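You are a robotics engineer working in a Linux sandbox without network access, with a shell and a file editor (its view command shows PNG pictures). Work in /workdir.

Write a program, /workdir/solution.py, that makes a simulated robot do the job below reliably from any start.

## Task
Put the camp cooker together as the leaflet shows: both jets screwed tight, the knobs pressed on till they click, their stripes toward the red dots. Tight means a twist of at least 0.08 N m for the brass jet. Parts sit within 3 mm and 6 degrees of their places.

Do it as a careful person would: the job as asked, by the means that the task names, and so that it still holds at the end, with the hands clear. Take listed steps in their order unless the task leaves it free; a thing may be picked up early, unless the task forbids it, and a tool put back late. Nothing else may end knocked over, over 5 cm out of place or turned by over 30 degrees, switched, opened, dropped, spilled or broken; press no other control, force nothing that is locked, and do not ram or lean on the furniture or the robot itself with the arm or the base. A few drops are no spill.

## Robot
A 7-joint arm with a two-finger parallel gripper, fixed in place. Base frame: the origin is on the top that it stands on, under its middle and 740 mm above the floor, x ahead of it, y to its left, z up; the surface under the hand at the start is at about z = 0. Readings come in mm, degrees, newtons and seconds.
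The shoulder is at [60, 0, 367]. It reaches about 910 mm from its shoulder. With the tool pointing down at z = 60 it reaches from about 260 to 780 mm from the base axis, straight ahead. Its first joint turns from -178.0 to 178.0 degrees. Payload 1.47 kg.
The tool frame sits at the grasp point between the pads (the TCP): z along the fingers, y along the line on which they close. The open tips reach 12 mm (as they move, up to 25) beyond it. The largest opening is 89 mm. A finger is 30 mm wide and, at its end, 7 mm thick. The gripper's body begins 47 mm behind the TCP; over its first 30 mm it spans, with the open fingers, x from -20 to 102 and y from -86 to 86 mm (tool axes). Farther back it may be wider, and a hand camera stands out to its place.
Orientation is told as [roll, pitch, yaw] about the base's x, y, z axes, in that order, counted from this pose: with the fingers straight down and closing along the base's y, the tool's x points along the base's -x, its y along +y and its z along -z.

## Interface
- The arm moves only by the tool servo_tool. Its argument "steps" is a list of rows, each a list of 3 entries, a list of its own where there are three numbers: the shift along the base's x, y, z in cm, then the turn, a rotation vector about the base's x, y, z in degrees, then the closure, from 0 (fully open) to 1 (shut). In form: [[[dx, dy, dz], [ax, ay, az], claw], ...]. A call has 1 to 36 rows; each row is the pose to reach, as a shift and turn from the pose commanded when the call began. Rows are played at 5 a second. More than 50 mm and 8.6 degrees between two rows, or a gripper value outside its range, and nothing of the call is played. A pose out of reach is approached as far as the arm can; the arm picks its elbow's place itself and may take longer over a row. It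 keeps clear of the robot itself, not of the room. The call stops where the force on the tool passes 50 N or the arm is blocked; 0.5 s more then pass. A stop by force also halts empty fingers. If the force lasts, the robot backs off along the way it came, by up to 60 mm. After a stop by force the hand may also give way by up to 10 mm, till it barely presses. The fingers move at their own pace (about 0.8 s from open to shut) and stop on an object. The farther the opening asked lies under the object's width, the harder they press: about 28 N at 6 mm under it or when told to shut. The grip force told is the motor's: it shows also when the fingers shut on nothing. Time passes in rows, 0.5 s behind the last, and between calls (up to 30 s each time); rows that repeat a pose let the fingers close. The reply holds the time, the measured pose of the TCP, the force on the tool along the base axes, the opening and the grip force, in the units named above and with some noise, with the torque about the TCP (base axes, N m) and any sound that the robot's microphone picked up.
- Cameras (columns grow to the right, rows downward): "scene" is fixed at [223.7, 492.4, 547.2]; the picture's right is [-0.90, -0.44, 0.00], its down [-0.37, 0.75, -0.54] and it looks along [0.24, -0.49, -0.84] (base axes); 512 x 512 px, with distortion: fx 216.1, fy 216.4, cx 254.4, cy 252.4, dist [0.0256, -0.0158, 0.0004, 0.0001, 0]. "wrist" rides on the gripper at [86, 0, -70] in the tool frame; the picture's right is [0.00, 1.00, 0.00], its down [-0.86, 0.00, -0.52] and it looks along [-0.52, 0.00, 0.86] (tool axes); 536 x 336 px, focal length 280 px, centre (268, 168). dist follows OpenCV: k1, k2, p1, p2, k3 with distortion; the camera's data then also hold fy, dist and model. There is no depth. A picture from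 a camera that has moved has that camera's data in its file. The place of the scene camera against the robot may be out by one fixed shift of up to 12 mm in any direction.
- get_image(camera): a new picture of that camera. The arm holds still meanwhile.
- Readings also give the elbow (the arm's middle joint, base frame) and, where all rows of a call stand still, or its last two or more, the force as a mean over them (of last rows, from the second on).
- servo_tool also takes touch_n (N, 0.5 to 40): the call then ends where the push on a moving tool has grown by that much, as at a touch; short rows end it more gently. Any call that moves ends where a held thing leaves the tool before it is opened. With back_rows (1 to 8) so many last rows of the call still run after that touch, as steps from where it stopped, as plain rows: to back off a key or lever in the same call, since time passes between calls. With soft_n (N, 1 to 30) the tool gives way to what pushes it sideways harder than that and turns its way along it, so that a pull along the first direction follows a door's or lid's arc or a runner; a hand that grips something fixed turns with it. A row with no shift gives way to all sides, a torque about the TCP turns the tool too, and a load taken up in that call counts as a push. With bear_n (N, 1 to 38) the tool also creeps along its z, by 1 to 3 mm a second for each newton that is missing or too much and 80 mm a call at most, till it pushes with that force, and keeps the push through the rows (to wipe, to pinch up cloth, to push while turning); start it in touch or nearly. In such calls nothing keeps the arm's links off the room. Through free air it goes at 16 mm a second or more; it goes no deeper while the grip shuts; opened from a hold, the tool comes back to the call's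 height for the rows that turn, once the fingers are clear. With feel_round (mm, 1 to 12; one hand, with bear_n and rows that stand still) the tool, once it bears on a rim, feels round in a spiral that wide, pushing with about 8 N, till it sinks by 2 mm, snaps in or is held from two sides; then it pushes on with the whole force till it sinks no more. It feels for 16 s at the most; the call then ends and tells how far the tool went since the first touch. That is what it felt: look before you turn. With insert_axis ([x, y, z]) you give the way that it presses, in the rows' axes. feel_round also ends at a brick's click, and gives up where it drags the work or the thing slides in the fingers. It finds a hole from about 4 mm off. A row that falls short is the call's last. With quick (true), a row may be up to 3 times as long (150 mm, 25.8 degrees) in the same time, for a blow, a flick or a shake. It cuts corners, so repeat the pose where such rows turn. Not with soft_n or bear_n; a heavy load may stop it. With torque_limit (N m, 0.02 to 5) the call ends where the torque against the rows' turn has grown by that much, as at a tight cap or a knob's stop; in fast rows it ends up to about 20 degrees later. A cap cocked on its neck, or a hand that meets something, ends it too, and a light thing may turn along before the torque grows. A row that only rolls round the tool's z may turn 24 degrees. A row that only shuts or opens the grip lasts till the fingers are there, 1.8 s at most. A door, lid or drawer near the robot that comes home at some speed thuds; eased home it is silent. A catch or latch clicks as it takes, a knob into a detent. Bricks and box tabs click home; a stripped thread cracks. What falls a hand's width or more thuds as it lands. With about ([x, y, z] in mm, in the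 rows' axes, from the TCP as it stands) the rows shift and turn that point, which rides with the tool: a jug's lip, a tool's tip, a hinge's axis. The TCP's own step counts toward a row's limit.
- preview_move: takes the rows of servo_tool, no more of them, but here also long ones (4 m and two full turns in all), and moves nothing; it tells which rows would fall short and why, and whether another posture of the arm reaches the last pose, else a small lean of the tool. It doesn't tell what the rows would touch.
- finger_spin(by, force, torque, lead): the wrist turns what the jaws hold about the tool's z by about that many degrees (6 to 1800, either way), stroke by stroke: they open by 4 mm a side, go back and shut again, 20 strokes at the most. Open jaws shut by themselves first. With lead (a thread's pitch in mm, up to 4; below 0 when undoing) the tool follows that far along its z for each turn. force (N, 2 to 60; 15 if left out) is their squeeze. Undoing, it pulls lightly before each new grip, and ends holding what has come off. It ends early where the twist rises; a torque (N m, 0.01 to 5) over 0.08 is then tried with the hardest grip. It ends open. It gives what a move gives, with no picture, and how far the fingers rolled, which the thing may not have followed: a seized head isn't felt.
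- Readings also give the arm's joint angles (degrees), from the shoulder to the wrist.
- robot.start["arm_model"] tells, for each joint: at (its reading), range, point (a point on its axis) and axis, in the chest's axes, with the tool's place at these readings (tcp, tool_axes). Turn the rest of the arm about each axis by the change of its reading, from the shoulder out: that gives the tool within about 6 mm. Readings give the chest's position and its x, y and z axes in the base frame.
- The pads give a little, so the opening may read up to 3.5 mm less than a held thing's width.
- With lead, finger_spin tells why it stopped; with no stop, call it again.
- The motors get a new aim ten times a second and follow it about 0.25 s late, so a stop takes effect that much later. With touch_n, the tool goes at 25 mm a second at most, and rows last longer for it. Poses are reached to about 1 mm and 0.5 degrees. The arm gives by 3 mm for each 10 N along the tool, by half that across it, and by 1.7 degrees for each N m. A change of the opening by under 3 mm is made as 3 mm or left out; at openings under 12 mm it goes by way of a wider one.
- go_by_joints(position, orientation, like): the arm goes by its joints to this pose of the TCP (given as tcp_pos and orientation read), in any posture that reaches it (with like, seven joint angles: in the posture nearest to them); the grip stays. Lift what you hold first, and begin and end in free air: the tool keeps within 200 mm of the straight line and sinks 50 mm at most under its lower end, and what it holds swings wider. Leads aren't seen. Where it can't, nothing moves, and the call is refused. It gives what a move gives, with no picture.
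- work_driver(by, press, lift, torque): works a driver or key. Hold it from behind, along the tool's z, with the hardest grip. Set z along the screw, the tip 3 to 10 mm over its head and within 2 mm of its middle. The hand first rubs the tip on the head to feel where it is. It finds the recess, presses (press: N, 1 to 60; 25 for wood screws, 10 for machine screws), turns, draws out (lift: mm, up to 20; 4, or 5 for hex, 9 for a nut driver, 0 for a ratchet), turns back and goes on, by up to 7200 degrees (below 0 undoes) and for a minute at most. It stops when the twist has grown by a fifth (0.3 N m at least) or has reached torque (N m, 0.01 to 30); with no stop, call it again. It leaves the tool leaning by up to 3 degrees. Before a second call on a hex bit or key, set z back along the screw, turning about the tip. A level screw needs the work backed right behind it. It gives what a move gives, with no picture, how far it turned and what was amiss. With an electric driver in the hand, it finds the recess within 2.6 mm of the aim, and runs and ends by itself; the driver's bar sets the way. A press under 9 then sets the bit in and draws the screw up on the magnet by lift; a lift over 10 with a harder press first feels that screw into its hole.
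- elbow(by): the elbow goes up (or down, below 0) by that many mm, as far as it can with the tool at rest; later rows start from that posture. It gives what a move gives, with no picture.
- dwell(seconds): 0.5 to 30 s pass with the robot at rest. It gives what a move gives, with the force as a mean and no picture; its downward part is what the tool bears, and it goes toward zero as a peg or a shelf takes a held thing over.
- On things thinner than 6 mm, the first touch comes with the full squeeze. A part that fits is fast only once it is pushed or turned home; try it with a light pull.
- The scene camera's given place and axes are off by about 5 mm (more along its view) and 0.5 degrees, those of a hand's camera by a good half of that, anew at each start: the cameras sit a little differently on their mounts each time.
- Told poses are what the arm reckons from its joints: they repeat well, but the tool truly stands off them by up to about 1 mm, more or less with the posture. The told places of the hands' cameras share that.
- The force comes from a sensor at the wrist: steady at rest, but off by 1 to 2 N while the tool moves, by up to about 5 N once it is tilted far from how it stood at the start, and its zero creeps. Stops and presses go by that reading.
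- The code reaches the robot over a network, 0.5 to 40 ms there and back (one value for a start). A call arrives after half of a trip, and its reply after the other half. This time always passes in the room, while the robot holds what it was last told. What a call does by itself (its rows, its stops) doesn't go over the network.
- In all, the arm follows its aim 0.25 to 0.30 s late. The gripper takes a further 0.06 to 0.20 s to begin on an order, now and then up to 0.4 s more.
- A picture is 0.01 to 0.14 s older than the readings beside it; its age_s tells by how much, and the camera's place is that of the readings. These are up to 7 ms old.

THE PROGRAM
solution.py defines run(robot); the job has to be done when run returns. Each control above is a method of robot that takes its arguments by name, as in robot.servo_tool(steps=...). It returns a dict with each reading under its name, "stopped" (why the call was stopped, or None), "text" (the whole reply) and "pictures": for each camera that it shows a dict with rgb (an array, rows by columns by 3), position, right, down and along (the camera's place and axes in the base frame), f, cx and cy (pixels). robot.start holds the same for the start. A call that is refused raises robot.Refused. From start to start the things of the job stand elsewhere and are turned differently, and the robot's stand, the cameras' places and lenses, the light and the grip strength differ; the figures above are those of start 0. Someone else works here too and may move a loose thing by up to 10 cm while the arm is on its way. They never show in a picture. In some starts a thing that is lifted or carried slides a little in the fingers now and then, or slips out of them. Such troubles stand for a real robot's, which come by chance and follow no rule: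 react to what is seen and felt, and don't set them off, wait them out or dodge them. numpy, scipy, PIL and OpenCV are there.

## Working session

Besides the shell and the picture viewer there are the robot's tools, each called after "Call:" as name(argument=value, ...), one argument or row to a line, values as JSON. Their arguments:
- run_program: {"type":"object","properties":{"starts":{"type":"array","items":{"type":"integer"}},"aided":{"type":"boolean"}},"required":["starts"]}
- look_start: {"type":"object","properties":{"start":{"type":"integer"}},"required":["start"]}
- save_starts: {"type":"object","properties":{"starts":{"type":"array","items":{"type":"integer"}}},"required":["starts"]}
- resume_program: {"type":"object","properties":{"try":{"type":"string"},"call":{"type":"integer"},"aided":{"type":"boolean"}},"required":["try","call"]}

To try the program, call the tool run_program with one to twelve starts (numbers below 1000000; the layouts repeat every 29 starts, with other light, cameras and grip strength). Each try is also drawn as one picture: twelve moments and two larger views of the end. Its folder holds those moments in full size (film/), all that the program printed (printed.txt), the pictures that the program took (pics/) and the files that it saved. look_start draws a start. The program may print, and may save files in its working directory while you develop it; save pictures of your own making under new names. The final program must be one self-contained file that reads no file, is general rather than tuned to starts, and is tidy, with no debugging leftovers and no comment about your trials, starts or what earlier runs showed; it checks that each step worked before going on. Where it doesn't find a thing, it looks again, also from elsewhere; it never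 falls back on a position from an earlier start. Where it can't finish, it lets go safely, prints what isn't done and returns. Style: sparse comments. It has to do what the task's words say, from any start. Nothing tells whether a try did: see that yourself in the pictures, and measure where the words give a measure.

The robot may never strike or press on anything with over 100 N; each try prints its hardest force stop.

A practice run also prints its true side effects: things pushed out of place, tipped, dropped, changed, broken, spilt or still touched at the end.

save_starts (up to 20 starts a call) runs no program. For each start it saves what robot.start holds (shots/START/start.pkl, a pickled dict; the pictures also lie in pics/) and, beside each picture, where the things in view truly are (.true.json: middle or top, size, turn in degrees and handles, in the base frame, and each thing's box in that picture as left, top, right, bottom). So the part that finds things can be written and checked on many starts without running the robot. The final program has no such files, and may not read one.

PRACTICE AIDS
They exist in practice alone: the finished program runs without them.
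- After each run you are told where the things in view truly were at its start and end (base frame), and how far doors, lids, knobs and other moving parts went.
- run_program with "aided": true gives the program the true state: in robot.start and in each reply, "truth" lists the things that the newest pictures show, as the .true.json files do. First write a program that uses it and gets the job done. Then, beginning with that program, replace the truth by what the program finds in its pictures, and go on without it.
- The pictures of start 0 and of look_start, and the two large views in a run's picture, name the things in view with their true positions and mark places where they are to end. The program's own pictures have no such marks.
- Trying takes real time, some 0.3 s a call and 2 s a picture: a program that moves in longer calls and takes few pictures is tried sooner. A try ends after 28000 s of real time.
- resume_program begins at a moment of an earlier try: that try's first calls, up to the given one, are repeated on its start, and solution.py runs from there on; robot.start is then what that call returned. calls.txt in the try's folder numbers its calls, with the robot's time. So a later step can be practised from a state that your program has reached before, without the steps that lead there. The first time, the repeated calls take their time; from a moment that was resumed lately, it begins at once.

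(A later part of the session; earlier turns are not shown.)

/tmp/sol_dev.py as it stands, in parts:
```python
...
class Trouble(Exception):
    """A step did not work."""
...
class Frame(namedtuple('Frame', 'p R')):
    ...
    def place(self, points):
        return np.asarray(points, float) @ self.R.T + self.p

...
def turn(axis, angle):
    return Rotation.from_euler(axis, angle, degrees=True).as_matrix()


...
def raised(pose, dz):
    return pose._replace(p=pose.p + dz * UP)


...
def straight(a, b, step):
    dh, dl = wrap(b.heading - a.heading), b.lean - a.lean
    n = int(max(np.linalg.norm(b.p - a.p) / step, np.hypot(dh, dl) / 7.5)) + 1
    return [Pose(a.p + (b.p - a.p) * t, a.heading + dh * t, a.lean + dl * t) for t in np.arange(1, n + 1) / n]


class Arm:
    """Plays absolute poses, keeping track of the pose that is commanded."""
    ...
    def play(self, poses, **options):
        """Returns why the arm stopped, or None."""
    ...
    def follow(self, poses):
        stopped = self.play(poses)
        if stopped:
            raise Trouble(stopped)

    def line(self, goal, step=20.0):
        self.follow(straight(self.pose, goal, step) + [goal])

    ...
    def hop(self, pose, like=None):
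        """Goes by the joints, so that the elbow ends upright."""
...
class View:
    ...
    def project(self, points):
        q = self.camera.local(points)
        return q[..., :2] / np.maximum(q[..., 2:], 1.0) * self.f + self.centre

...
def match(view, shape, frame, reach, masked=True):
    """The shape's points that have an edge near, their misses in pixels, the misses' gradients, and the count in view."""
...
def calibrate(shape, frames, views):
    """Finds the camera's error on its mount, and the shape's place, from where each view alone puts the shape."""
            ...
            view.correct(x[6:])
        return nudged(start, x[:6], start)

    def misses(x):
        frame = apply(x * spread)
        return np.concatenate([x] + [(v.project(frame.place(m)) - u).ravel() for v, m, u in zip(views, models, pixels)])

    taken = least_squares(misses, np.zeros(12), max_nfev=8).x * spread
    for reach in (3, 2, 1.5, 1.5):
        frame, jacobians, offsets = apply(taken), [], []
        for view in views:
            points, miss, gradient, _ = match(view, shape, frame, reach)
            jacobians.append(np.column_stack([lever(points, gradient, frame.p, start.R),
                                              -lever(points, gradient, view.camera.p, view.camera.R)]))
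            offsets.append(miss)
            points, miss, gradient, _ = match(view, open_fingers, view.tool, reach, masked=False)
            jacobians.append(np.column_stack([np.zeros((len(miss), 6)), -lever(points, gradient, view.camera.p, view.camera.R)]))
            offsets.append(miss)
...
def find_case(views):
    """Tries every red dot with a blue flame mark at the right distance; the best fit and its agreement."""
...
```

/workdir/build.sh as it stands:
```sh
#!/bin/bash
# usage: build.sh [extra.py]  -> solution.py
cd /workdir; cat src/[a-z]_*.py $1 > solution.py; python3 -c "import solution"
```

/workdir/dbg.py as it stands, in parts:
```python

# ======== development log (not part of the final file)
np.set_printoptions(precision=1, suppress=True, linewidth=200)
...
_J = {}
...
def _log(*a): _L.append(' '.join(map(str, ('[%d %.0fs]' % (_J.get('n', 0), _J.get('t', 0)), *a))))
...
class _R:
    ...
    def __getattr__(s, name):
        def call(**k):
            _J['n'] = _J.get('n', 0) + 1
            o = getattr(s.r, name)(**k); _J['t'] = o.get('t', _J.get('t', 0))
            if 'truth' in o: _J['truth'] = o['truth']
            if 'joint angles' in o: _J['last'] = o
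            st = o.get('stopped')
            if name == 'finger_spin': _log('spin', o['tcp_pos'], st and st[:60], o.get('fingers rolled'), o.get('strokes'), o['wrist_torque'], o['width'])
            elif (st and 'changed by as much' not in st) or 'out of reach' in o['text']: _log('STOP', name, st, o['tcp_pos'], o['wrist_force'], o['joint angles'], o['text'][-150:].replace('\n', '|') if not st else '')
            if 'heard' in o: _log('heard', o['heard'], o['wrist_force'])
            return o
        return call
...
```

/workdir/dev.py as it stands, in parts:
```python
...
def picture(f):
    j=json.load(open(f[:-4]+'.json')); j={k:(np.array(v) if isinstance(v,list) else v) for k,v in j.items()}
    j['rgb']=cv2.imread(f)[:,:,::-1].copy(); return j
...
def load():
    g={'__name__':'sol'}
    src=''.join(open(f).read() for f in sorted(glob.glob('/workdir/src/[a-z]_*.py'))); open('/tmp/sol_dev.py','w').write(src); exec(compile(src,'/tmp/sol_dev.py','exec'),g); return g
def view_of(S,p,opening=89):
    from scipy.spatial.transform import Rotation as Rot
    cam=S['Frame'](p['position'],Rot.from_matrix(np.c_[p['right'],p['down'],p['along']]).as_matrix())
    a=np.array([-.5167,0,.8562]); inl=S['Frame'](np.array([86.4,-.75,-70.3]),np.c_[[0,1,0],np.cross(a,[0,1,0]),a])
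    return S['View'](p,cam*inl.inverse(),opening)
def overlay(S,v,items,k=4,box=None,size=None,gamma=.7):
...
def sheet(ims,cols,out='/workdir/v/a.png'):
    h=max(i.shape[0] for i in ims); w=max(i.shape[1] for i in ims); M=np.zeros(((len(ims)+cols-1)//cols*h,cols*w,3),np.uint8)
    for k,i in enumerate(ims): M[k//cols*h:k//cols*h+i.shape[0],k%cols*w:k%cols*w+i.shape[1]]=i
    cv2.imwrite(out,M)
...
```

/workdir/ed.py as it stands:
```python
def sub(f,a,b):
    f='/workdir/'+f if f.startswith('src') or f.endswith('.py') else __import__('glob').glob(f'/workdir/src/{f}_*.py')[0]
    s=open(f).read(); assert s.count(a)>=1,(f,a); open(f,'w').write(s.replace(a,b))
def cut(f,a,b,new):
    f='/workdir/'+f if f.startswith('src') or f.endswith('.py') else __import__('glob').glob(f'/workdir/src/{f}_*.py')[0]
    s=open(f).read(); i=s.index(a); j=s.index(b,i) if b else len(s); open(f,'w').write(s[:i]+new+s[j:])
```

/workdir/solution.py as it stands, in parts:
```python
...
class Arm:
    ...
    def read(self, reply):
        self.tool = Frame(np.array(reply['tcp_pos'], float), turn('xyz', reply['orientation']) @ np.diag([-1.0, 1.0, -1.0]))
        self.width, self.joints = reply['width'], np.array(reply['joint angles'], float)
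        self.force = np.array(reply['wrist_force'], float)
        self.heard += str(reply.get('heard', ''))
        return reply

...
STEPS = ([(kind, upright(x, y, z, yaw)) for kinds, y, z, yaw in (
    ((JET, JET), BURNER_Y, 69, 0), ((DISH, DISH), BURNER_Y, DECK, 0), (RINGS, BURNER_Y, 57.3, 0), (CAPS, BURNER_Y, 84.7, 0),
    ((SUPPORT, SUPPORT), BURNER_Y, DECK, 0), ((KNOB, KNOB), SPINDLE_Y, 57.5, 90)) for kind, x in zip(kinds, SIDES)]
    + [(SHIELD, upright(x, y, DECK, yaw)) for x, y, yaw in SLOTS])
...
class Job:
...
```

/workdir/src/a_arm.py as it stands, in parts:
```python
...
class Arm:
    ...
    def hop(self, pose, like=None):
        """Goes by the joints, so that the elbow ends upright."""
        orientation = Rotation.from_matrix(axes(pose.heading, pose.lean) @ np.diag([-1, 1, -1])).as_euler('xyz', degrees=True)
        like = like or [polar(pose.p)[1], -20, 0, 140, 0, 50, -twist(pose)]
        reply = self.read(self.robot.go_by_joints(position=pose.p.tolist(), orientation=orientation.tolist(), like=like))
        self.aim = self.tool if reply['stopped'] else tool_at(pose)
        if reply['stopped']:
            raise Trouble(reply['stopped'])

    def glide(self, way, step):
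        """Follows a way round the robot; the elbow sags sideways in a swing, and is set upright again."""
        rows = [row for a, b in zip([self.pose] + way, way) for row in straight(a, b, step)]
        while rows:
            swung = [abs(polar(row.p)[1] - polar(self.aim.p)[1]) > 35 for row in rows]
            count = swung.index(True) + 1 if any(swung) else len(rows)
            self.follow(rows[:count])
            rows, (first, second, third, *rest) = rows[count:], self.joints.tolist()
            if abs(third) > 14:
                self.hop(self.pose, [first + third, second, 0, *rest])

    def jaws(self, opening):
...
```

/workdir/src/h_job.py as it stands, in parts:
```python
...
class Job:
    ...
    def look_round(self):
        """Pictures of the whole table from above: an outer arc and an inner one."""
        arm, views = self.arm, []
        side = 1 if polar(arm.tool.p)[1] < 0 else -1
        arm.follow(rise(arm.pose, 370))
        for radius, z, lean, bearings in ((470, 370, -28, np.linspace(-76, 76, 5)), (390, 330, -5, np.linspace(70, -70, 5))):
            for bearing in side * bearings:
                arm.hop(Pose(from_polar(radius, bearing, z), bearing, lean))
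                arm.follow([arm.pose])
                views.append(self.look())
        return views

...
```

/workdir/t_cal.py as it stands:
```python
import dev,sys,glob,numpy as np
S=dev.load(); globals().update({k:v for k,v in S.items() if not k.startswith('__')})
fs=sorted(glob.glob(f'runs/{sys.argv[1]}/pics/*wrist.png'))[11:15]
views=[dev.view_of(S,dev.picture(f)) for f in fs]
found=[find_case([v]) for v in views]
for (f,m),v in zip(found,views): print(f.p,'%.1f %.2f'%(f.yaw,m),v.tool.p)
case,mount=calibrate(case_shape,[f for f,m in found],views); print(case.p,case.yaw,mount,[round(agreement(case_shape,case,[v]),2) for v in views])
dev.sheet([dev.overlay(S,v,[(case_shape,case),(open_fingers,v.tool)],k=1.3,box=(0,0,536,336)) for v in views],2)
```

View /workdir/v/a.png

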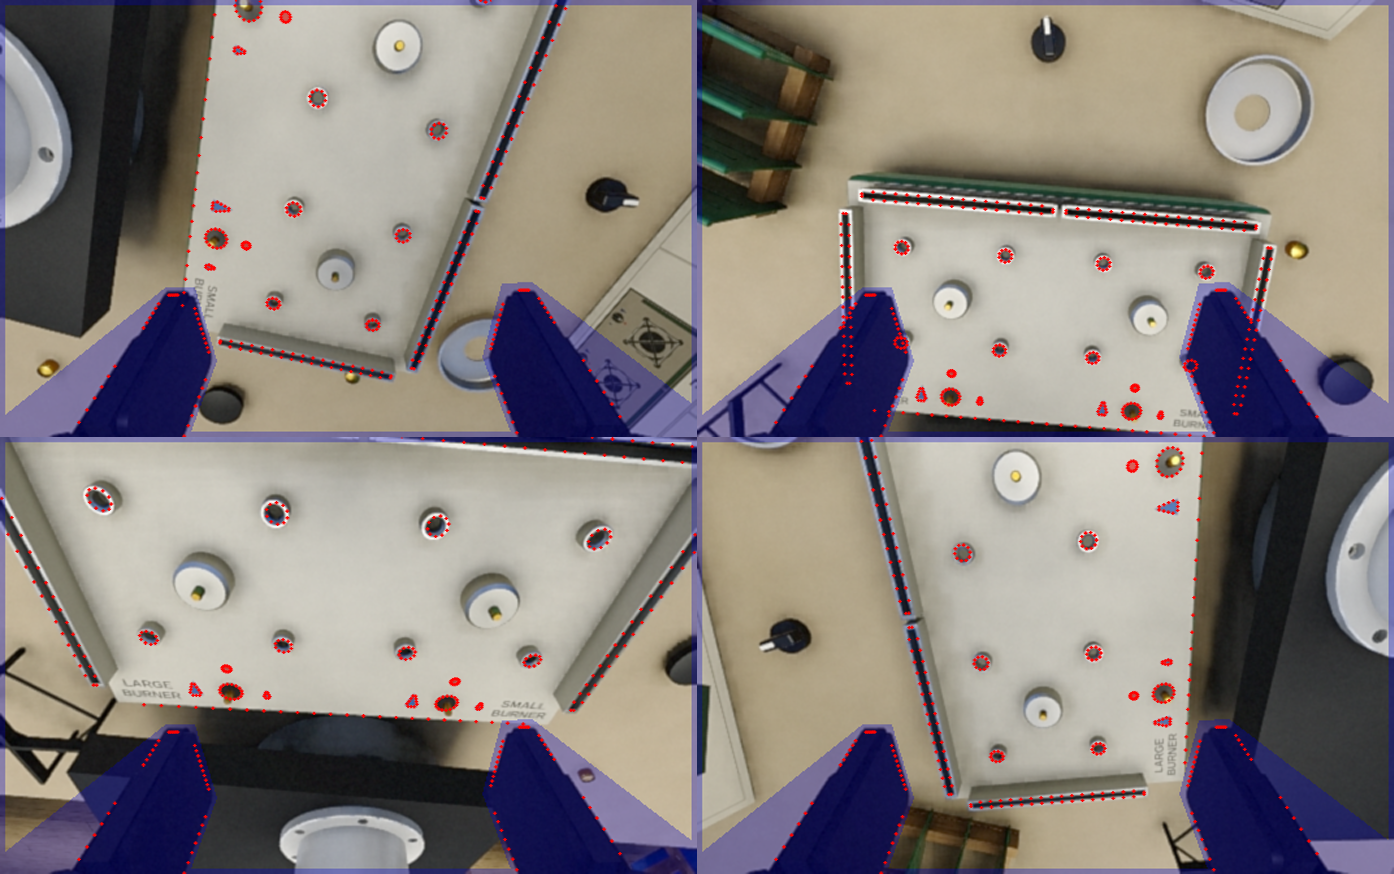

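```bash
cd /workdir && cat >> t_cal.py <<'P'
if len(sys.argv)>2:
    dev.sheet([dev.overlay(S,v,[(open_fingers,v.tool)],k=3,box=b) for v in views[:3:2] for b in ((50,205,200,336),(350,205,500,336))],2)
for v in views:
    pts,miss,g,n=match(v,open_fingers,v.tool,2,masked=False); print(len(miss),n,np.round(miss,1).tolist()[:80:3])
P
python3 t_cal.py 025_start5 z | tail -4; for r in 025_start2 023_start1 023_start7 020_start0 020_start3 020_start4 020_start6; do python3 t_cal.py $r | sed -n 5p | sed 's/np.float64//g'; done;  python3 t_cal.py 025_start5 z >/dev/null
```

```text
60 76 [-1.6, -2.2, 0.1, 0.1, 0.5, -0.2, -0.1, -0.1, -0.4, 0.3, 0.6, 0.7, -0.2, -0.4, 0.2, 0.2, -0.5, -0.5, -0.1, -0.2]
56 76 [-1.9, 0.1, -0.2, -0.7, -2.0, 0.0, -0.0, 0.4, 0.7, 0.8, 1.2, -0.1, 0.0, 0.2, 0.2, -0.9, -1.0, 0.1, -0.3]
46 76 [-2.2, -0.4, -0.2, -0.2, -0.3, 0.7, 0.7, -0.5, -0.4, -0.4, 0.2, 0.3, -0.6, -0.7, -0.0, -0.5]
52 76 [-1.9, -2.1, -0.2, -0.3, -0.3, -0.1, -0.1, -0.4, 0.4, 0.6, 0.6, -0.4, -0.4, 0.0, 0.0, -1.6, -0.5, -0.1]
[286.08  32.53   0.21] -94.63427313682509 [ 0.78 -0.92 -0.66 -0.11 -0.    0.1 ] [(0.99), (0.99), (0.96), (1.0)]
[354.79  64.71   0.17] -106.86258900487725 [-1.33  1.    2.09 -0.28  0.    0.27] [(0.98), (0.99), (0.97), (0.98)]
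[292.63 198.92  -0.01] 91.48338040684665 [ 1.53 -2.36 -5.71 -0.1   0.31 -0.17] [(0.99), (1.0), (0.98), (1.0)]
[276.09 117.55   0.2 ] -98.44560826173245 [ 2.69  0.67 -2.71  0.11 -0.37  0.18] [(0.93), (0.98), (0.97), (0.96)]
[379.04 152.03  -0.24] -96.59247022881696 [ 2.12 -0.82 -1.01 -0.04  0.17  0.27] [(0.83), (0.76), (0.88), (0.82)]
[285.7  180.05   0.09] -100.93605296059204 [-1.13  3.59  1.5  -0.12  0.1   0.1 ] [(0.99), (0.99), (0.96), (0.98)]
[277.21  63.85   0.3 ] -93.93852175399358 [-1.44 -0.43 -1.19 -0.09  0.38  0.08] [(0.96), (0.96), (0.99), (0.94)]
```

View /workdir/v/a.png

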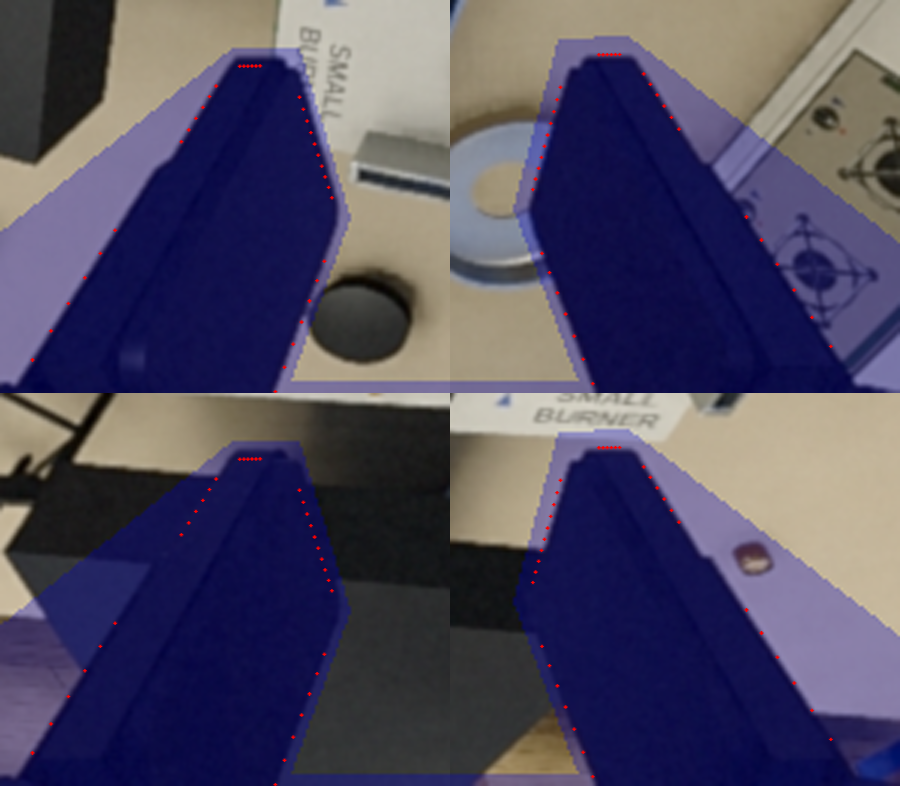

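```bash
cd /workdir && cat > t_cal2.py <<'P'
import dev,sys,glob,pickle,os,numpy as np
S=dev.load(); globals().update({k:v for k,v in S.items() if not k.startswith('__')})
runs=sorted(glob.glob('runs/009_*')+glob.glob('runs/02[5-9]_*')+glob.glob('runs/020_start[034]'))
for r in runs:
    fs=sorted(glob.glob(f'{r}/pics/*wrist.png'))[11:15]
    views=[dev.view_of(S,dev.picture(f)) for f in fs]
    found=[find_case([v]) for v in views]
    case,mount=calibrate(case_shape,[f for f,m in found],views)
    fm=np.concatenate([match(v,open_fingers,v.tool,3,masked=False)[1] for v in views]); cm=np.concatenate([match(v,case_shape,case,2)[1] for v in views])
    print(r[5:],case.p,'%.2f'%case.yaw,mount,'fing %.2f case %.2f'%(np.abs(fm).mean(),np.abs(cm).mean()))
P
python3 t_cal2.py; python3 - <<'P'
from ed import *
sub('b',"(v.project(frame.place(m)) - u).ravel() for","0.1 * (v.project(frame.place(m)) - u).ravel() for")
sub('b',"for reach in (3, 2, 1.5, 1.5):\n        frame, jac","for reach in (4, 4, 3, 2, 1.5, 1.5):\n        frame, jac")
P
echo; python3 t_cal2.py
```

```text
009_start0 [276.14 117.54   0.23] -98.41 [ 2.58  0.6  -2.65  0.08 -0.32  0.15] fing 0.35 case 0.21
009_start1 [354.78  64.68   0.03] -106.81 [-1.43  1.01  2.1  -0.27  0.04  0.24] fing 0.32 case 0.23
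009_start2 [286.07  32.48   0.17] -94.51 [ 0.53 -0.97 -0.62 -0.15  0.08  0.01] fing 0.24 case 0.20
009_start3 [379.01 151.97  -0.19] -96.62 [ 2.15 -0.85 -0.93 -0.05  0.15  0.27] fing 0.26 case 0.52
009_start4 [285.83 179.98   0.16] -100.92 [-1.14  3.55  1.37 -0.09  0.13  0.09] fing 0.42 case 0.20
009_start5 [281.79  36.27  -0.11] -85.91 [ 1.76 -0.91  3.32  0.18 -0.66  0.42] fing 0.32 case 0.45
009_start6 [277.22  63.76   0.35] -93.84 [-1.62 -0.42 -1.2  -0.07  0.43 -0.02] fing 0.28 case 0.35
009_start7 [292.83 198.87  -0.02] 91.54 [ 1.41 -2.47 -5.73 -0.12  0.36 -0.21] fing 0.37 case 0.37
009_start8 [301.02  83.81   0.03] -90.56 [ 0.69 -0.92  4.75  0.18 -0.24  0.11] fing 0.23 case 0.32
009_start9 [289.75  83.57  -0.01] -89.28 [ 2.04 -0.61 -1.36 -0.23  0.   -0.09] fing 0.27 case 0.24
020_start0 [276.09 117.55   0.2 ] -98.45 [ 2.69  0.67 -2.71  0.11 -0.37  0.18] fing 0.35 case 0.24
020_start3 [379.04 152.03  -0.24] -96.59 [ 2.12 -0.82 -1.01 -0.04  0.17  0.27] fing 0.27 case 0.51
020_start4 [285.7  180.05   0.09] -100.94 [-1.13  3.59  1.5  -0.12  0.1   0.1 ] fing 0.43 case 0.19
025_start2 [286.08  32.53   0.21] -94.63 [ 0.78 -0.92 -0.66 -0.11 -0.    0.1 ] fing 0.21 case 0.23
025_start5 [281.62  34.45  -0.74] -86.52 [ 2.21 -1.25  3.79  0.16 -0.55  0.92] fing 0.71 case 0.41

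009_start0 [276.14 117.54   0.23] -98.41 [ 2.58  0.6  -2.65  0.08 -0.32  0.15] fing 0.35 case 0.21
009_start1 [354.78  64.68   0.03] -106.81 [-1.43  1.01  2.1  -0.27  0.04  0.24] fing 0.32 case 0.23
009_start2 [286.07  32.48   0.17] -94.51 [ 0.53 -0.96 -0.63 -0.15  0.08  0.01] fing 0.24 case 0.20
009_start3 [379.02 151.98  -0.18] -96.62 [ 2.14 -0.85 -0.94 -0.05  0.15  0.26] fing 0.27 case 0.52
009_start4 [285.83 179.98   0.16] -100.92 [-1.14  3.55  1.37 -0.09  0.13  0.09] fing 0.42 case 0.20
009_start5 [281.79  36.27  -0.11] -85.91 [ 1.77 -0.9   3.32  0.18 -0.66  0.42] fing 0.32 case 0.45
009_start6 [277.23  63.76   0.35] -93.84 [-1.61 -0.4  -1.21 -0.07  0.43 -0.02] fing 0.28 case 0.35
009_start7 [292.82 198.87  -0.03] 91.53 [ 1.43 -2.45 -5.72 -0.12  0.36 -0.2 ] fing 0.38 case 0.37
009_start8 [301.02  83.8    0.03] -90.56 [ 0.7  -0.92  4.75  0.18 -0.24  0.11] fing 0.24 case 0.32
009_start9 [289.75  83.57  -0.01] -89.28 [ 2.04 -0.61 -1.36 -0.23  0.   -0.09] fing 0.27 case 0.24
020_start0 [276.09 117.55   0.2 ] -98.45 [ 2.68  0.66 -2.71  0.11 -0.37  0.18] fing 0.35 case 0.24
020_start3 [379.03 152.03  -0.24] -96.59 [ 2.11 -0.82 -1.01 -0.04  0.17  0.26] fing 0.27 case 0.51
020_start4 [285.7  180.05   0.09] -100.94 [-1.13  3.59  1.5  -0.12  0.1   0.1 ] fing 0.43 case 0.19
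025_start2 [286.08  32.53   0.21] -94.63 [ 0.78 -0.91 -0.66 -0.11 -0.    0.1 ] fing 0.22 case 0.23
025_start5 [281.51  34.56   0.22] -86.50 [ 2.27 -0.12  2.32  0.3  -0.56  0.96] fing 0.67 case 0.41
```

```bash
cd /workdir && python3 t_cal.py 009_start5 | head -4; sed -n 22,48p runs/025_start5/calls.txt | tr '\n' ';'; for f in $(ls runs/025_start5/pics/*wrist.json | sed -n 12,15p); do python3 -c "
import json,sys; j=json.load(open('$f')); print({k:v for k,v in j.items() if k in ('age_s','position','along','right')})"; done
```

```text
[281.    33.52   3.01] -85.4 0.75 [276.91  46.14 224.66]
[282.45  36.12   3.14] -85.2 0.71 [297.55  32.82 184.72]
[280.96  33.09   3.46] -85.4 0.75 [361.64  41.94 245.25]
[283.14  35.96   4.25] -85.3 0.68 [281.39  14.69 224.75]
22 24.4 s servo_tool;23 24.4 s get_image;24 26.6 s go_by_joints;25 28.1 s servo_tool;26 28.1 s get_image;27 30.2 s go_by_joints;28 31.7 s servo_tool;29 31.8 s get_image;30 33.9 s go_by_joints;31 35.4 s servo_tool;32 35.4 s get_image;33 40.9 s servo_tool;34 41.9 s go_by_joints;35 45.2 s servo_tool;36 46.1 s go_by_joints;37 47.5 s servo_tool;38 47.5 s get_image;39 52.3 s servo_tool;40 53.3 s go_by_joints;41 53.3 s get_image;42 56.1 s servo_tool;43 57.1 s go_by_joints;44 57.2 s get_image;45 61.9 s servo_tool;46 63.0 s go_by_joints;47 63.1 s get_image;48 75.0 s servo_tool;{'position': [261.0, 89.0, 311.8], 'right': [0.9457, 0.3251, -0.0005], 'along': [0.1173, -0.3427, -0.9321], 'age_s': 0.034}
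{'position': [415.4, 56.4, 343.4], 'right': [0.1586, -0.9874, -0.003], 'along': [-0.1874, -0.0271, -0.9819], 'age_s': 0.022}
{'position': [397.5, 54.2, 241.5], 'right': [0.1578, -0.9875, -0.0021], 'along': [-0.6499, -0.1021, -0.7531], 'age_s': 0.025}
{'position': [280.9, -23.7, 311.4], 'right': [-0.9999, 0.0138, 0.0004], 'along': [0.0046, 0.3647, -0.9311], 'age_s': 0.033}
```

```bash
cd /workdir && grep -n "STOP" runs/025_start5/log.txt | cut -c1-120; sed -n '/^\[55[0-9] /,/^\[69[0-9] /p' runs/025_start5/log.txt | cut -c1-110 | awk '!/touch/ || NR%2==0'; grep -n -A12 "WIND" runs/025_start2/log.txt | cut -c1-110 | head -60
```

```text
133:[423 804s] STOP servo_tool stopped in row 10: the held thing left the tool; the commanded pose is now the measured o
184:[587 1049s] STOP servo_tool stopped in row 6: the force on the tool passed its limit at 50 N (the readings are from 
209:[655 1145s] STOP servo_tool stopped in row 6: the force on the tool passed its limit at 50 N (the readings are from 
[556 999s]     check_seated [ 0.5 -0.  -0. ] [ 0.  -0.   0.6] 0.62
[556 999s] GAS KNOB [ 535.9 -390.3] cost 9 lean 15  r616 b-39 t-113 r164 b39 t-35
[558 1005s]     find_again [-2.9  3.4  0.8] [-0.5  0.  -1.8] 0.88
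[563 1011s]     take [-0.9  0.   0.3] [-0.1  0.  -0.3] 0.58
[564 1012s]     width 10.0
[570 1028s]     check_load [-0.2  0.4 -0.7] [-0. -0.  0.] 0.40
[570 1028s]     check_case [-1.2  0.4 -1. ] [-0.1 -0.   0. ] 0.80
[575 1035s]     touch [ 0.3 -0.1 13.9] [1.1 0.3 0.6] w 10.0
[581 1042s]     touch [-0.2  0.8 13.1] [1.3 0.8 0.5] w 10.0
[587 1049s] STOP servo_tool stopped in row 6: the force on the tool passed its limit at 50 N (the readings are
[590 1053s]     touch [ 0.2 -0.2 13.8] [ 1.  -2.5  5.4] w 10.0
[596 1062s]     touch [-0.4  0.   5.5] [1.6 0.1 0.2] w 10.0
[598 1063s] heard snap [-1.2, 0.5, 3.9]
[603 1068s]     check_seated [ 1.2  0.6 -0.3] [-0.3 -0.  -1. ] 0.72
[603 1068s] GAS KNOB [505.3  72.1] cost 16 lean 0 detour r451 b9 t44 r381 b-67 t-60
[605 1073s]     find_again [ 1.1 -3.5 -0. ] [0.  0.  8.3] 0.92
[610 1080s]     take [-0.6  1.6 -0. ] [-0.   0.   0.3] 0.63
[611 1080s]     width 29.6
[619 1098s] GAS KNOB [ 206.2 -352.8] cost 10 lean 18  r381 b-67 t-90 r148 b-21 t25
[622 1102s]     find_again [ 1.6  0.5 -0.5] [ 0.1 -0.   0.3] 0.86
[627 1108s]     take [-0.6  0.3  0.2] [-0.1  0.  -0.2] 0.59
[628 1109s]     width 10.0
[632 1118s]     check_load [-0.2  0.5 -0.7] [0. 0. 0.] 0.40
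[632 1118s]     check_case [1.7 0.5 0.6] [0.  0.  0.2] 0.77
[634 1122s]     touch [ 0.1  0.8 13.6] [1.6 0.8 0.2] w 10.0
[640 1129s]     touch [-1.1 -0.6 15.1] [1.4 0.4 0.6] w 10.0
[646 1135s]     touch [ 0.2 -1.  14.9] [1.3 0.3 1.1] w 10.0
[652 1142s]     touch [ 0.8 -0.5 15.1] [1.6 0.4 0.5] w 10.0
[655 1145s] STOP servo_tool stopped in row 6: the force on the tool passed its limit at 50 N (the readings are
[655 1145s]     touch [-0.9 -0.5 15.1] [1.7 0.3 0.5] w 10.0
[661 1152s]     touch [ 1.4  0.2 14.2] [1.9 0.5 1.1] w 10.0
[667 1159s]     touch [-0.   0.3 15.1] [1.7 0.1 0.8] w 10.0
[673 1167s]     touch [-0.7 -0.3  6.4] [0.8 0.8 2.1] w 10.0
[678 1171s] heard snap [-5.4, 1.9, 20.6]
[683 1176s]     check_seated [ 0.5  0.7 -0.2] [-0.5 -0.  -1.4] 0.67
[683 1176s] WIND SHIELD [426.5 331.1] cost 8 lean 0  r493 b42 t29 r287 b41 t-37
[687 1183s]     find_again [-2.2 -1.   0. ] [-0.  -0.  -0.7] 0.74
[694 1196s]     take [ 0.2 -0.3  0. ] [ 0.  -0.  -0.9] 0.39
104:[291 678s] WIND SHIELD [395.9 342.1] cost 8 lean 0  r479 b45 t47 r309 b38 t-42
105-[295 687s]     find_again [-0.3 -0.4 -0. ] [ 0.   0.  -0.2] 0.72
106-[301 699s]     take [-0.9  0.   0. ] [ 0.   0.  -0.1] 0.69
107-[302 701s]     width 1.9
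108-[304 706s]     check_load [ 0.  -0.  -0.9] [-0.  0.  0.] 0.56
109-[304 706s]     check_case [-0.1 -0.2 -0.2] [-0. -0. -0.] 0.52
110-[306 713s]     touch [-0.1 -0.1  5.5] [-0.1 -0.2  0.3] w 1.9
111-[311 722s]     check_seated [-0.3 -0.2 -0. ] [-0.   0.   0.1] 0.79
112:[311 722s] WIND SHIELD [438.3 344. ] cost 11 lean 0  r511 b42 t49 r251 b-30 t25
113-[313 726s]     find_again [-1.2  0.3  0. ] [-0.   0.  -1.3] 0.59
114-[320 740s]     take [0.  0.4 0. ] [ 0.  -0.   0.1] 0.33
115-[320 740s] TROUBLE the wind shield was gripped off its middle
116:[322 742s] WIND SHIELD [437.7 345.4] cost 9 lean 0  r511 b42 t50 r251 b-30 t25
117-[324 747s]     find_again [ 0.5  1.5 -0. ] [-0.   0.   0.1] 0.49
118-[330 760s]     take [-0.8  0.2  0. ] [-0.   0.  -0.2] 0.69
119-[331 761s]     width 1.9
120-[336 774s]     check_load [-0.   0.1 -0.1] [0. 0. 0.] 0.94
121-[336 774s]     check_case [-0.1  0.3  0.5] [ 0. -0.  0.] 0.55
122-[338 781s]     touch [ 0.8 -0.2  5.7] [-0.7 -0.3  0.7] w 1.9
123-[343 790s]     check_seated [ 2.5 -1.2 -0. ] [-0.  -0.  -0.1] 0.87
124:[343 790s] WIND SHIELD [480.2 345.8] cost 18 lean 0  r544 b39 t55 r337 b17 t68
125-[348 798s]     find_again [-0.1  0.2 -0. ] [-0.   0.   1.7] 0.54
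126-[355 811s]     take [-0.1  0.3 -0. ] [0.  0.  0.2] 0.72
127-[356 813s]     width 1.9
128-[358 818s]     check_load [ 0.  -0.3  0.1] [-0.  0. -0.] 0.67
129-[358 818s]     check_case [-0.1 -0.1 -0.5] [ 0.  0. -0.] 0.51
130-[360 826s]     touch [-0.   0.3  5.4] [-0.4 -0.3  0.7] w 1.9
131-[365 834s]     check_seated [ 0.5 -0.1 -0. ] [-0.  -0.  -0.3] 0.68
132:[365 834s] WIND SHIELD [520.  347.7] cost 1 lean 0  r576 b37 t55 r313 b-9 t-85
133-[368 839s]     find_again [ 1.8  0.4 -0. ] [-0.  -0.  -0.4] 0.61
134-[375 853s]     take [0.3 0.4 0. ] [ 0.  -0.   0.3] 0.89
135-[376 854s]     width 1.9
136-[380 865s]     check_load [-0.   0.1  1.2] [0. 0. 0.] 0.78
137-[380 865s]     check_case [-0.1 -0.4  0.2] [0.  0.  0.1] 0.49
138-[382 873s]     touch [ 0.  -0.1  4.5] [-0.5 -0.2  0.8] w 1.9
139-[387 881s]     check_seated [ 0.4  0.2 -0. ] [0.  0.  0.1] 0.70
```

```bash
cd /workdir && python3 - <<'P'
from ed import *
sub('a',"""                self.hop(self.pose, [first + third, second, 0, *rest])
""","""                self.hop(self.pose, [first + third, second, 0, *rest])
""")
sub('a',"""            raise Trouble(reply['stopped'])

    def glide""","""            raise Trouble(reply['stopped'])
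        self.follow([pose])

    def glide""")
sub('h',"                arm.follow([arm.pose])\n","")
P
cat > /tmp/x1.py <<'E'
def run(robot):
    arm = Arm(robot); arm.claw = 1.0; p0 = arm.pose; R = turn('z', p0.heading); print(p0, arm.width)
    for dy in np.arange(-2.4, 2.5, 0.8):
        out = []
        for dx in np.arange(-3.2, 3.3, 0.8):
            aim = p0._replace(p=p0.p + R @ [dx, dy, -3])
            arm.line(aim)
            why = arm.play(straight(aim, raised(aim, -11), 1.0), touch_n=3.0)
            d = (arm.tool.p - p0.p) @ R
            out.append('%4.1f%s' % (d[2] + 16, '!' if why and 'limit' in why else ' ' if why else '_'))
            if why and 'limit' in why: print(dx, dy, d, why[:200])
            arm.follow([raised(arm.pose, -3 - d[2])])
        print('%4.1f' % dy, *out, arm.width)
E
./build.sh /tmp/x1.py
```

```text
(no output)
```

Call:
resume_program(
  try="025_start5",
  call=571,
)

```text
start 5: the program ran to its end; ended at 1267 s after 189 calls; force stops 7, the hardest at 185 N; side effects: ck knob0 is still touched; picture: runs/026_start5/film.png
truly, at the start (base frame, mm): cooker case middle [277.0, 30.0, 39.0], turned -86.0 degrees; drip dish middle [176.0, 494.0, 7.0], turned 35.0 degrees; large burner ring middle [176.0, -433.0, 17.0], turned 87.0 degrees; large burner cap middle [522.0, -309.0, 8.0], turned -93.0 degrees; pan support middle [95.0, 298.0, 31.0], turned 49.0 degrees; drip dish middle [473.0, -113.0, 7.0], turned -86.0 degrees; small burner ring middle [342.0, -461.0, 17.0], turned -40.0 degrees; small burner cap middle [236.0, -268.0, 8.0], turned 124.0 degrees; pan support middle [424.0, -335.0, 31.0], turned -80.0 degrees; wind shield middle [344.0, 358.0, 49.0], turned -107.0 degrees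; wind shield middle [384.0, 345.0, 49.0], turned -107.0 degrees; wind shield middle [424.0, 333.0, 49.0], turned -107.0 degrees; wind shield middle [464.0, 320.0, 49.0], turned -107.0 degrees; brass jet middle [359.0, -185.0, 7.0], turned -76.0 degrees; gas knob middle [536.0, -386.0, 13.0], turned 122.0 degrees; gas knob middle [501.0, 75.0, 13.0], turned -74.0 degrees
truly, at the end (base frame, mm): cooker case middle [276.0, 29.0, 39.0], turned -85.0 degrees; drip dish middle [280.0, 116.0, 62.0], turned -19.0 degrees; large burner ring middle [281.0, 117.0, 74.0], turned -170.0 degrees; large burner cap middle [282.0, 117.0, 93.0], turned -56.0 degrees; pan support middle [281.0, 116.0, 86.0], turned 5.0 degrees; drip dish middle [295.0, -44.0, 62.0], turned -63.0 degrees; small burner ring middle [295.0, -44.0, 74.0], turned 6.0 degrees; small burner cap middle [295.0, -45.0, 93.0], turned 179.0 degrees; pan support middle [294.0, -43.0, 86.0], turned 5.0 degrees; wind shield middle [344.0, 358.0, 49.0], turned -107.0 degrees; wind shield middle [384.0, 345.0, 49.0], turned -107.0 degrees; wind shield middle [424.0, 333.0, 49.0], turned -107.0 degrees; wind shield middle [464.0, 320.0, 49.0], turned -107.0 degrees; gas knob middle [190.0, 109.0, 84.0], turned -86.0 degrees; gas knob middle [501.0, 75.0, 13.0], turned -74.0 degrees; shield rack middle [403.0, 340.0, 13.0], turned -107.0 degrees
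Pose(p=array([185.3, 105.3, 113. ]), heading=np.float64(4.3000000000000185), lean=np.float64(15.100000000000001)) 10.0
-2.4  8.3   8.5   8.5   8.4   8.2   8.7   8.5   8.3   8.3  10.0
-2.4000000000000004 -1.5999999999999999 [-3.06428796 -2.0760875  -7.6       ] stopped in row 8: the force on the tool passed its limit at 50 N (the readings are from after the stop); the commanded pose is now the measured one
-1.6  8.7   8.4!  8.4   8.2   8.3   8.3   8.6   8.2   8.3  10.0
-0.8000000000000007 -0.7999999999999998 [-1.05716811 -0.72276938 -7.5       ] stopped in row 7: the force on the tool passed its limit at 50 N (the readings are from after the stop); the commanded pose is now the measured one
-8.881784197001252e-16 -0.7999999999999998 [ 0.44610746 -0.73551896 -7.7       ] stopped in row 8: the force on the tool passed its limit at 50 N (the readings are from after the stop); the commanded pose is now the measured one
-0.8  8.4   8.2   8.4   8.5!  8.3!  8.4   8.2   8.6   8.4  10.0
-3.2 4.440892098500626e-16 [-3.98124266  0.39963342 -7.4       ] stopped in row 7: the force on the tool passed its limit at 50 N (the readings are from after the stop); the commanded pose is now the measured one
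 0.0  8.6!  8.4   8.5   8.4   7.2   8.5   8.4   8.0   8.4  10.0
 0.8  8.3   8.5   8.3   2.3_  1.7_  2.4_  8.2   8.3   8.1  10.0
 1.6  8.6   8.4   8.3   2.6_  2.4_  2.4_  8.3   8.2   8.3  10.0
 2.4  8.4   8.5   8.2   7.2   7.1   8.4   8.3   8.3   8.3  10.0
```

```bash
cd /workdir && echo 'def run(robot): print(robot.start["text"][:600])' > solution.py; sed -n '/^\[18[0-9] /,/^\[4[3-9][0-9] /p' runs/025_start5/log.txt | cut -c1-100 | grep -v "check_\|take\|width\|find_ag" | awk '{printf "%s;", $0} END{print ""}' | sed 's/  */ /g; s/touch//g' | cut -c1-3800
```

```text
[182 455s]  [ 0.2 -0. 17.2] [0.5 0.1 0.2] w 5.2;[185 459s]  [-0.1 -0.5 17.2] [ 0.7 0.3 -0.4] w 5.2;[188 463s]  [ 0.1 0.1 17.2] [0.7 0.3 0.4] w 5.2;[191 467s]  [ 0.6 0.3 15.7] [1. 0.6 0. ] w 5.2;[192 468s] TROUBLE the drip dish does not go into its seat;[196 481s]  [-0.6 0.3 4.1] [ 0.9 -0.6 1. ] w 5.2;[198 484s] DRIP DISH [174.2 496.1] cost 3 lean 0 r505 b72 t-2 r244 b17 t-3;[211 506s]  [ 0.1 -0.8 17.6] [ 0.8 0. -0.4] w 5.2;[214 510s]  [-0.6 0.2 16.1] [0.6 0.5 0.4] w 5.2;[217 514s]  [ 0.2 0. 17.8] [ 0.5 -0.1 -0.4] w 5.2;[220 518s]  [ 0. 0.5 16.6] [0.7 0.5 0.1] w 5.2;[223 522s]  [-0.1 -0.2 17.6] [ 0.6 0.1 -0.2] w 5.2;[226 526s]  [ 0.5 -0.5 17.3] [0.6 0. 0.5] w 4.8;[229 530s]  [-0.2 0.5 18. ] [0.5 0. 0.6] w 4.8;[232 534s]  [ 0.4 -0.3 17.3] [ 0.7 0. -0.2] w 5.2;[235 538s]  [ 0.3 0.3 17.7] [ 0.8 -0.2 0.6] w 5.2;[238 542s]  [-0.6 -0.4 17.7] [ 0.5 0.1 -0.3] w 5.2;[241 545s]  [ 0. -0.1 17.6] [0.7 0. 0.6] w 4.8;[244 549s]  [-0.2 0.5 16.9] [0.5 0. 0.2] w 5.2;[247 553s]  [ 0.6 -0.2 16.7] [1. 1. 0.2] w 5.2;[250 557s]  [-0. -0. 17.9] [0.6 0. 0.5] w 4.8;[253 562s]  [-1.2 0.1 9.9] [ 0.3 0.4 -0.5] w 4.8;[257 566s] DRIP DISH [ 474.5 -115.3] cost 3 lean 0 r421 b-21 t-8 r245 b-20 t14;[271 586s]  [-0.4 0.8 16.5] [0.4 0.8 0.3]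 w 5.2;[274 590s]  [ 0.9 -0.5 18.4] [0.7 0.2 0.4] w 5.2;[277 594s]  [-0.6 -0.2 17.8] [0.8 0.1 0.6] w 5.2;[280 598s]  [-0.9 0.2 16.3] [0.9 0.1 0.1] w 5.2;[283 601s]  [ 1.2 -0.5 18.8] [0.6 0. 0.2] w 5.2;[286 605s]  [ 0.5 0.8 16.3] [1. 0.4 0.2] w 5.2;[289 609s]  [-1.2 -0.4 17.3] [ 0.6 -0.1 -0.2] w 5.2;[292 613s]  [ 0.9 0.1 18.5] [ 0.9 -0.1 -0.1] w 5.2;[295 617s]  [ 0.2 -0.2 17.4] [-0.1 0.3 1.1] w 5.2;[298 621s]  [-0.5 -0.4 17.8] [0.7 0.3 0.8] w 5.2;[301 625s]  [ 0.4 0.2 17.9] [ 0.7 -0.1 0.4] w 5.2;[304 631s]  [-0.7 -0. 5.4] [ 0.7 0.5 -0.3] w 5.2;[308 635s] LARGE BURNER RING [ 175.4 -435.4] cost 0 lean 0 r450 b-75 t-4 r251 b27 t-2;[326 666s]  [-0.7 0. 11. ] [ 0.3 0.8 -1.2] w 54.0;[330 670s] SMALL BURNER RING [ 341.3 -462.3] cost 0 lean 0 r541 b-58 t-1 r238 b-10 t-4;[346 700s]  [ 0.2 0.6 15.3] [ 0.7 0.6 -0.1] w 43.6;[349 704s]  [ 0.2 -0.9 17.3] [ 0.8 0. -0.5] w 43.6;[352 708s]  [ 0.7 1.1 15.1] [0.8 0.8 0.4] w 43.6;[355 712s]  [-1.3 -0.5 16.6] [ 0.7 0.5 -0.5] w 43.6;[358 715s]  [ 0. 0.3 16.1] [ 0.3 0.8 -0.2] w 43.6;[361 719s]  [ 0.9 -0.1 15.9] [ 0.9 0.9 -0.1] w 43.6;[364 723s]  [-0.2 -0.9 17.2] [0.2 0. 2.1] w 43.6;[367 727s]  [ 0.1 0.5 15.2] [1.7 0.6 0. ] w 43.6;[370 733s]  [-0.6 0. 5.3] [ 0.7 0.2 -0.4] w 43.6;[374 736s] LARGE BURNER CAP [ 522.7 -312.1] cost 0 lean 0 r558 b-33 t3 r250 b27 t-2;[378 744s]  [ 0.6 -0. 10.2] [ 0.9 0.4 -0.2] w 75.6;[378 744s] TROUBLE something is in the way of the large burner cap;[412 782s] SURVEY 10 of 10 [280.9 36.6 -1.6] -85.7 [ 2.6 -1.2 3.5 0.2 -0.6 0.9] [566. 52. 0.;[412 782s] LARGE BURNER CAP [ 520.2 -312.1] cost 0 lean 0 r556 b-34 t44 r252 b27 t-3;[423 804s] STOP servo_tool stopped in row 10: the held thing left the tool; the commanded pose is no;[423 804s] TROUBLE stopped in row 10: the held thing left the tool; the commanded pose is now the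 me;[457 844s] SURVEY 10 of 10 [280.7 36.6 -1.8] -85.7 [ 2.6 -1.2 3.5 0.2 -0.6 0.9] [566. 52. 0.;
```

Call:
resume_program(
  try="025_start5",
  call=192,
)

```text
start 5: the program ran to its end; ended at 468 s after 0 calls; force stops 3, the hardest at 185 N; side effects: ck dish0 is still touched; picture: runs/027_start5/film.png
truly, at the start (base frame, mm): cooker case middle [277.0, 30.0, 39.0], turned -86.0 degrees; drip dish middle [176.0, 494.0, 7.0], turned 35.0 degrees; large burner ring middle [176.0, -433.0, 17.0], turned 87.0 degrees; large burner cap middle [522.0, -309.0, 8.0], turned -93.0 degrees; pan support middle [95.0, 298.0, 31.0], turned 49.0 degrees; drip dish middle [473.0, -113.0, 7.0], turned -86.0 degrees; small burner ring middle [342.0, -461.0, 17.0], turned -40.0 degrees; small burner cap middle [236.0, -268.0, 8.0], turned 124.0 degrees; pan support middle [424.0, -335.0, 31.0], turned -80.0 degrees; wind shield middle [344.0, 358.0, 49.0], turned -107.0 degrees; wind shield middle [384.0, 345.0, 49.0], turned -107.0 degrees; wind shield middle [424.0, 333.0, 49.0], turned -107.0 degrees; wind shield middle [464.0, 320.0, 49.0], turned -107.0 degrees; brass jet middle [359.0, -185.0, 7.0], turned -76.0 degrees; gas knob middle [536.0, -386.0, 13.0], turned 122.0 degrees; gas knob middle [501.0, 75.0, 13.0], turned -74.0 degrees
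truly, at the end (base frame, mm): cooker case middle [276.0, 29.0, 39.0], turned -85.0 degrees; drip dish middle [278.0, 115.0, 81.0], turned -21.0 degrees; large burner cap middle [522.0, -309.0, 8.0], turned -93.0 degrees; pan support middle [95.0, 298.0, 31.0], turned 49.0 degrees; drip dish middle [473.0, -113.0, 7.0], turned -86.0 degrees; small burner ring middle [342.0, -461.0, 17.0], turned -40.0 degrees; pan support middle [441.0, -318.0, 31.0], turned -84.0 degrees; wind shield middle [344.0, 358.0, 49.0], turned -107.0 degrees; wind shield middle [384.0, 345.0, 49.0], turned -107.0 degrees; wind shield middle [424.0, 333.0, 49.0], turned -107.0 degrees; wind shield middle [464.0, 320.0, 49.0], turned -107.0 degrees; brass jet middle [294.0, -43.0, 76.0], turned -8.0 degrees; gas knob middle [536.0, -386.0, 13.0], turned 122.0 degrees; brass jet middle [280.0, 116.0, 76.0], turned -24.0 degrees; gas knob middle [501.0, 75.0, 13.0], turned -74.0 degrees; shield rack middle [403.0, 340.0, 13.0], turned -107.0 degrees
t: 467.9
tcp_pos: [288.8, 75.3, 101.5]
orientation: [0.5, 0.2, -165.7]
wrist_force: [0.9, 0.2, -0.2]
wrist_torque: [-0.05, 0.13, 0.0]
width: 5.2
finger_force: 26.5
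joint angles: [22.9, -7.9, -6.1, 174.8, -6.1, 12.9, 8.4]
elbow: [73.1, -1.0, 663.9]
joints allow a turn about the tool's z of: [180.0, -230.0]
chest position: [-0.2, -0.1, 367.1]
chest axes: [[1.0, 0.0, 0.0], [0.0, 1.0, 0.0], [0.0, 0.0, 1.0]]
stops so far: 3, the hardest at 185 N
```

```bash
cd /workdir && python3 - <<'P'
from ed import *
sub('dbg.py',"            st = o.get('stopped')\n","""            st = o.get('stopped')
            so = [l for l in o['text'].split('\\n') if l.startswith('stops so far')]
            if so and so != _J.get('so'): _J['so'] = so; _log('STOP FORCE', so[0][13:], name, (st or '')[:70], o['tcp_pos'], o['joint angles'], o['wrist_force'])
""")
s=open('runs/025_start5/solution.py').read()
s=s[:s.index('# ======== development log')]+open('dbg.py').read()+"\nSTEPS[:]=STEPS[:3]\n_s=Job.free_hand\nJob.free_hand=lambda j: 1/0\n"
open('solution.py','w').write(s.replace("l[:130]","l[:230]"))
P
```

```text
(no output)
```

Call:
run_program(
  starts=[5],
)

```text
start 5: the program ran to its end; ended at 91 s after 61 calls; force stops 1, the hardest at 50 N; side effects: ck dish1 is still touched; ck jet1 is still touched; picture: runs/028_start5/film.png
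truly, at the start (base frame, mm): cooker case middle [277.0, 30.0, 39.0], turned -86.0 degrees; drip dish middle [176.0, 494.0, 7.0], turned 35.0 degrees; large burner ring middle [176.0, -433.0, 17.0], turned 87.0 degrees; large burner cap middle [522.0, -309.0, 8.0], turned -93.0 degrees; pan support middle [95.0, 298.0, 31.0], turned 49.0 degrees; drip dish middle [473.0, -113.0, 7.0], turned -86.0 degrees; small burner ring middle [342.0, -461.0, 17.0], turned -40.0 degrees; small burner cap middle [236.0, -268.0, 8.0], turned 124.0 degrees; pan support middle [424.0, -335.0, 31.0], turned -80.0 degrees; wind shield middle [344.0, 358.0, 49.0], turned -107.0 degrees; wind shield middle [384.0, 345.0, 49.0], turned -107.0 degrees; wind shield middle [424.0, 333.0, 49.0], turned -107.0 degrees; wind shield middle [464.0, 320.0, 49.0], turned -107.0 degrees; brass jet middle [359.0, -185.0, 7.0], turned -76.0 degrees; gas knob middle [536.0, -386.0, 13.0], turned 122.0 degrees; gas knob middle [501.0, 75.0, 13.0], turned -74.0 degrees
truly, at the end (base frame, mm): cooker case middle [277.0, 30.0, 39.0], turned -86.0 degrees; drip dish middle [176.0, 494.0, 7.0], turned 35.0 degrees; large burner ring middle [176.0, -433.0, 17.0], turned 87.0 degrees; large burner cap middle [522.0, -310.0, 8.0], turned -94.0 degrees; pan support middle [95.0, 298.0, 31.0], turned 49.0 degrees; drip dish middle [490.0, -67.0, 7.0], turned -98.0 degrees; small burner cap middle [236.0, -268.0, 8.0], turned 124.0 degrees; wind shield middle [344.0, 358.0, 49.0], turned -107.0 degrees; wind shield middle [384.0, 345.0, 49.0], turned -107.0 degrees; wind shield middle [424.0, 333.0, 49.0], turned -107.0 degrees; wind shield middle [464.0, 320.0, 49.0], turned -107.0 degrees; brass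 jet middle [359.0, -185.0, 7.0], turned -76.0 degrees; brass jet middle [458.0, -108.0, 20.0], turned -76.0 degrees; gas knob middle [501.0, 75.0, 13.0], turned -74.0 degrees; cooker leaflet middle [661.0, 37.0, 133.0], turned -97.0 degrees
Traceback (most recent call last):
  File "solution.py", line 1237, in run
    try: _run(_R(robot))
         ~~~~^^^^^^^^^^^
  File "solution.py", line 1138, in run
    lost |= job.free_hand()
            ~~~~~~~~~~~~~^^
  File "solution.py", line 1247, in <lambda>
    Job.free_hand=lambda j: 1/0
                            ~^~
ZeroDivisionError: division by zero

[47 60s] SURVEY 3 of 3 [281.5  34.6  -0.4] -86.4 [ 2.2 -1.1  3.5  0.1 -0.6  0.8] [564.  40.   0.]
[61 91s] STOP FORCE  1, the hardest at 50 N servo_tool stopped in row 5: the force on the tool passed its limit at 50 N (the  [460.4, -107.0, 40.6] [-17.9, 27.7, 2.3, 138.6, -3.6, 13.8, 4.1] [-0.3, 0.3, 1.3]
[61 91s] STOP servo_tool stopped in row 5: the force on the tool passed its limit at 50 N (the readings are from after the stop); the commanded pose is now the measured one [460.4, -107.0, 40.6] [-0.3, 0.3, 1.3] [-17.9, 27.7, 2.3,
[61 91s] TROUBLE stopped in row 5: the force on the tool passed its limit at 50 N (the readings are from after the stop); the commanded pose is now the measured one
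END 91.3 todo ['brass jet', 'brass jet', 'drip dish']
```

```bash
cd /workdir && echo 'def run(robot): print(robot.start["text"][-60:])' > solution.py
```

```text
(no output)
```

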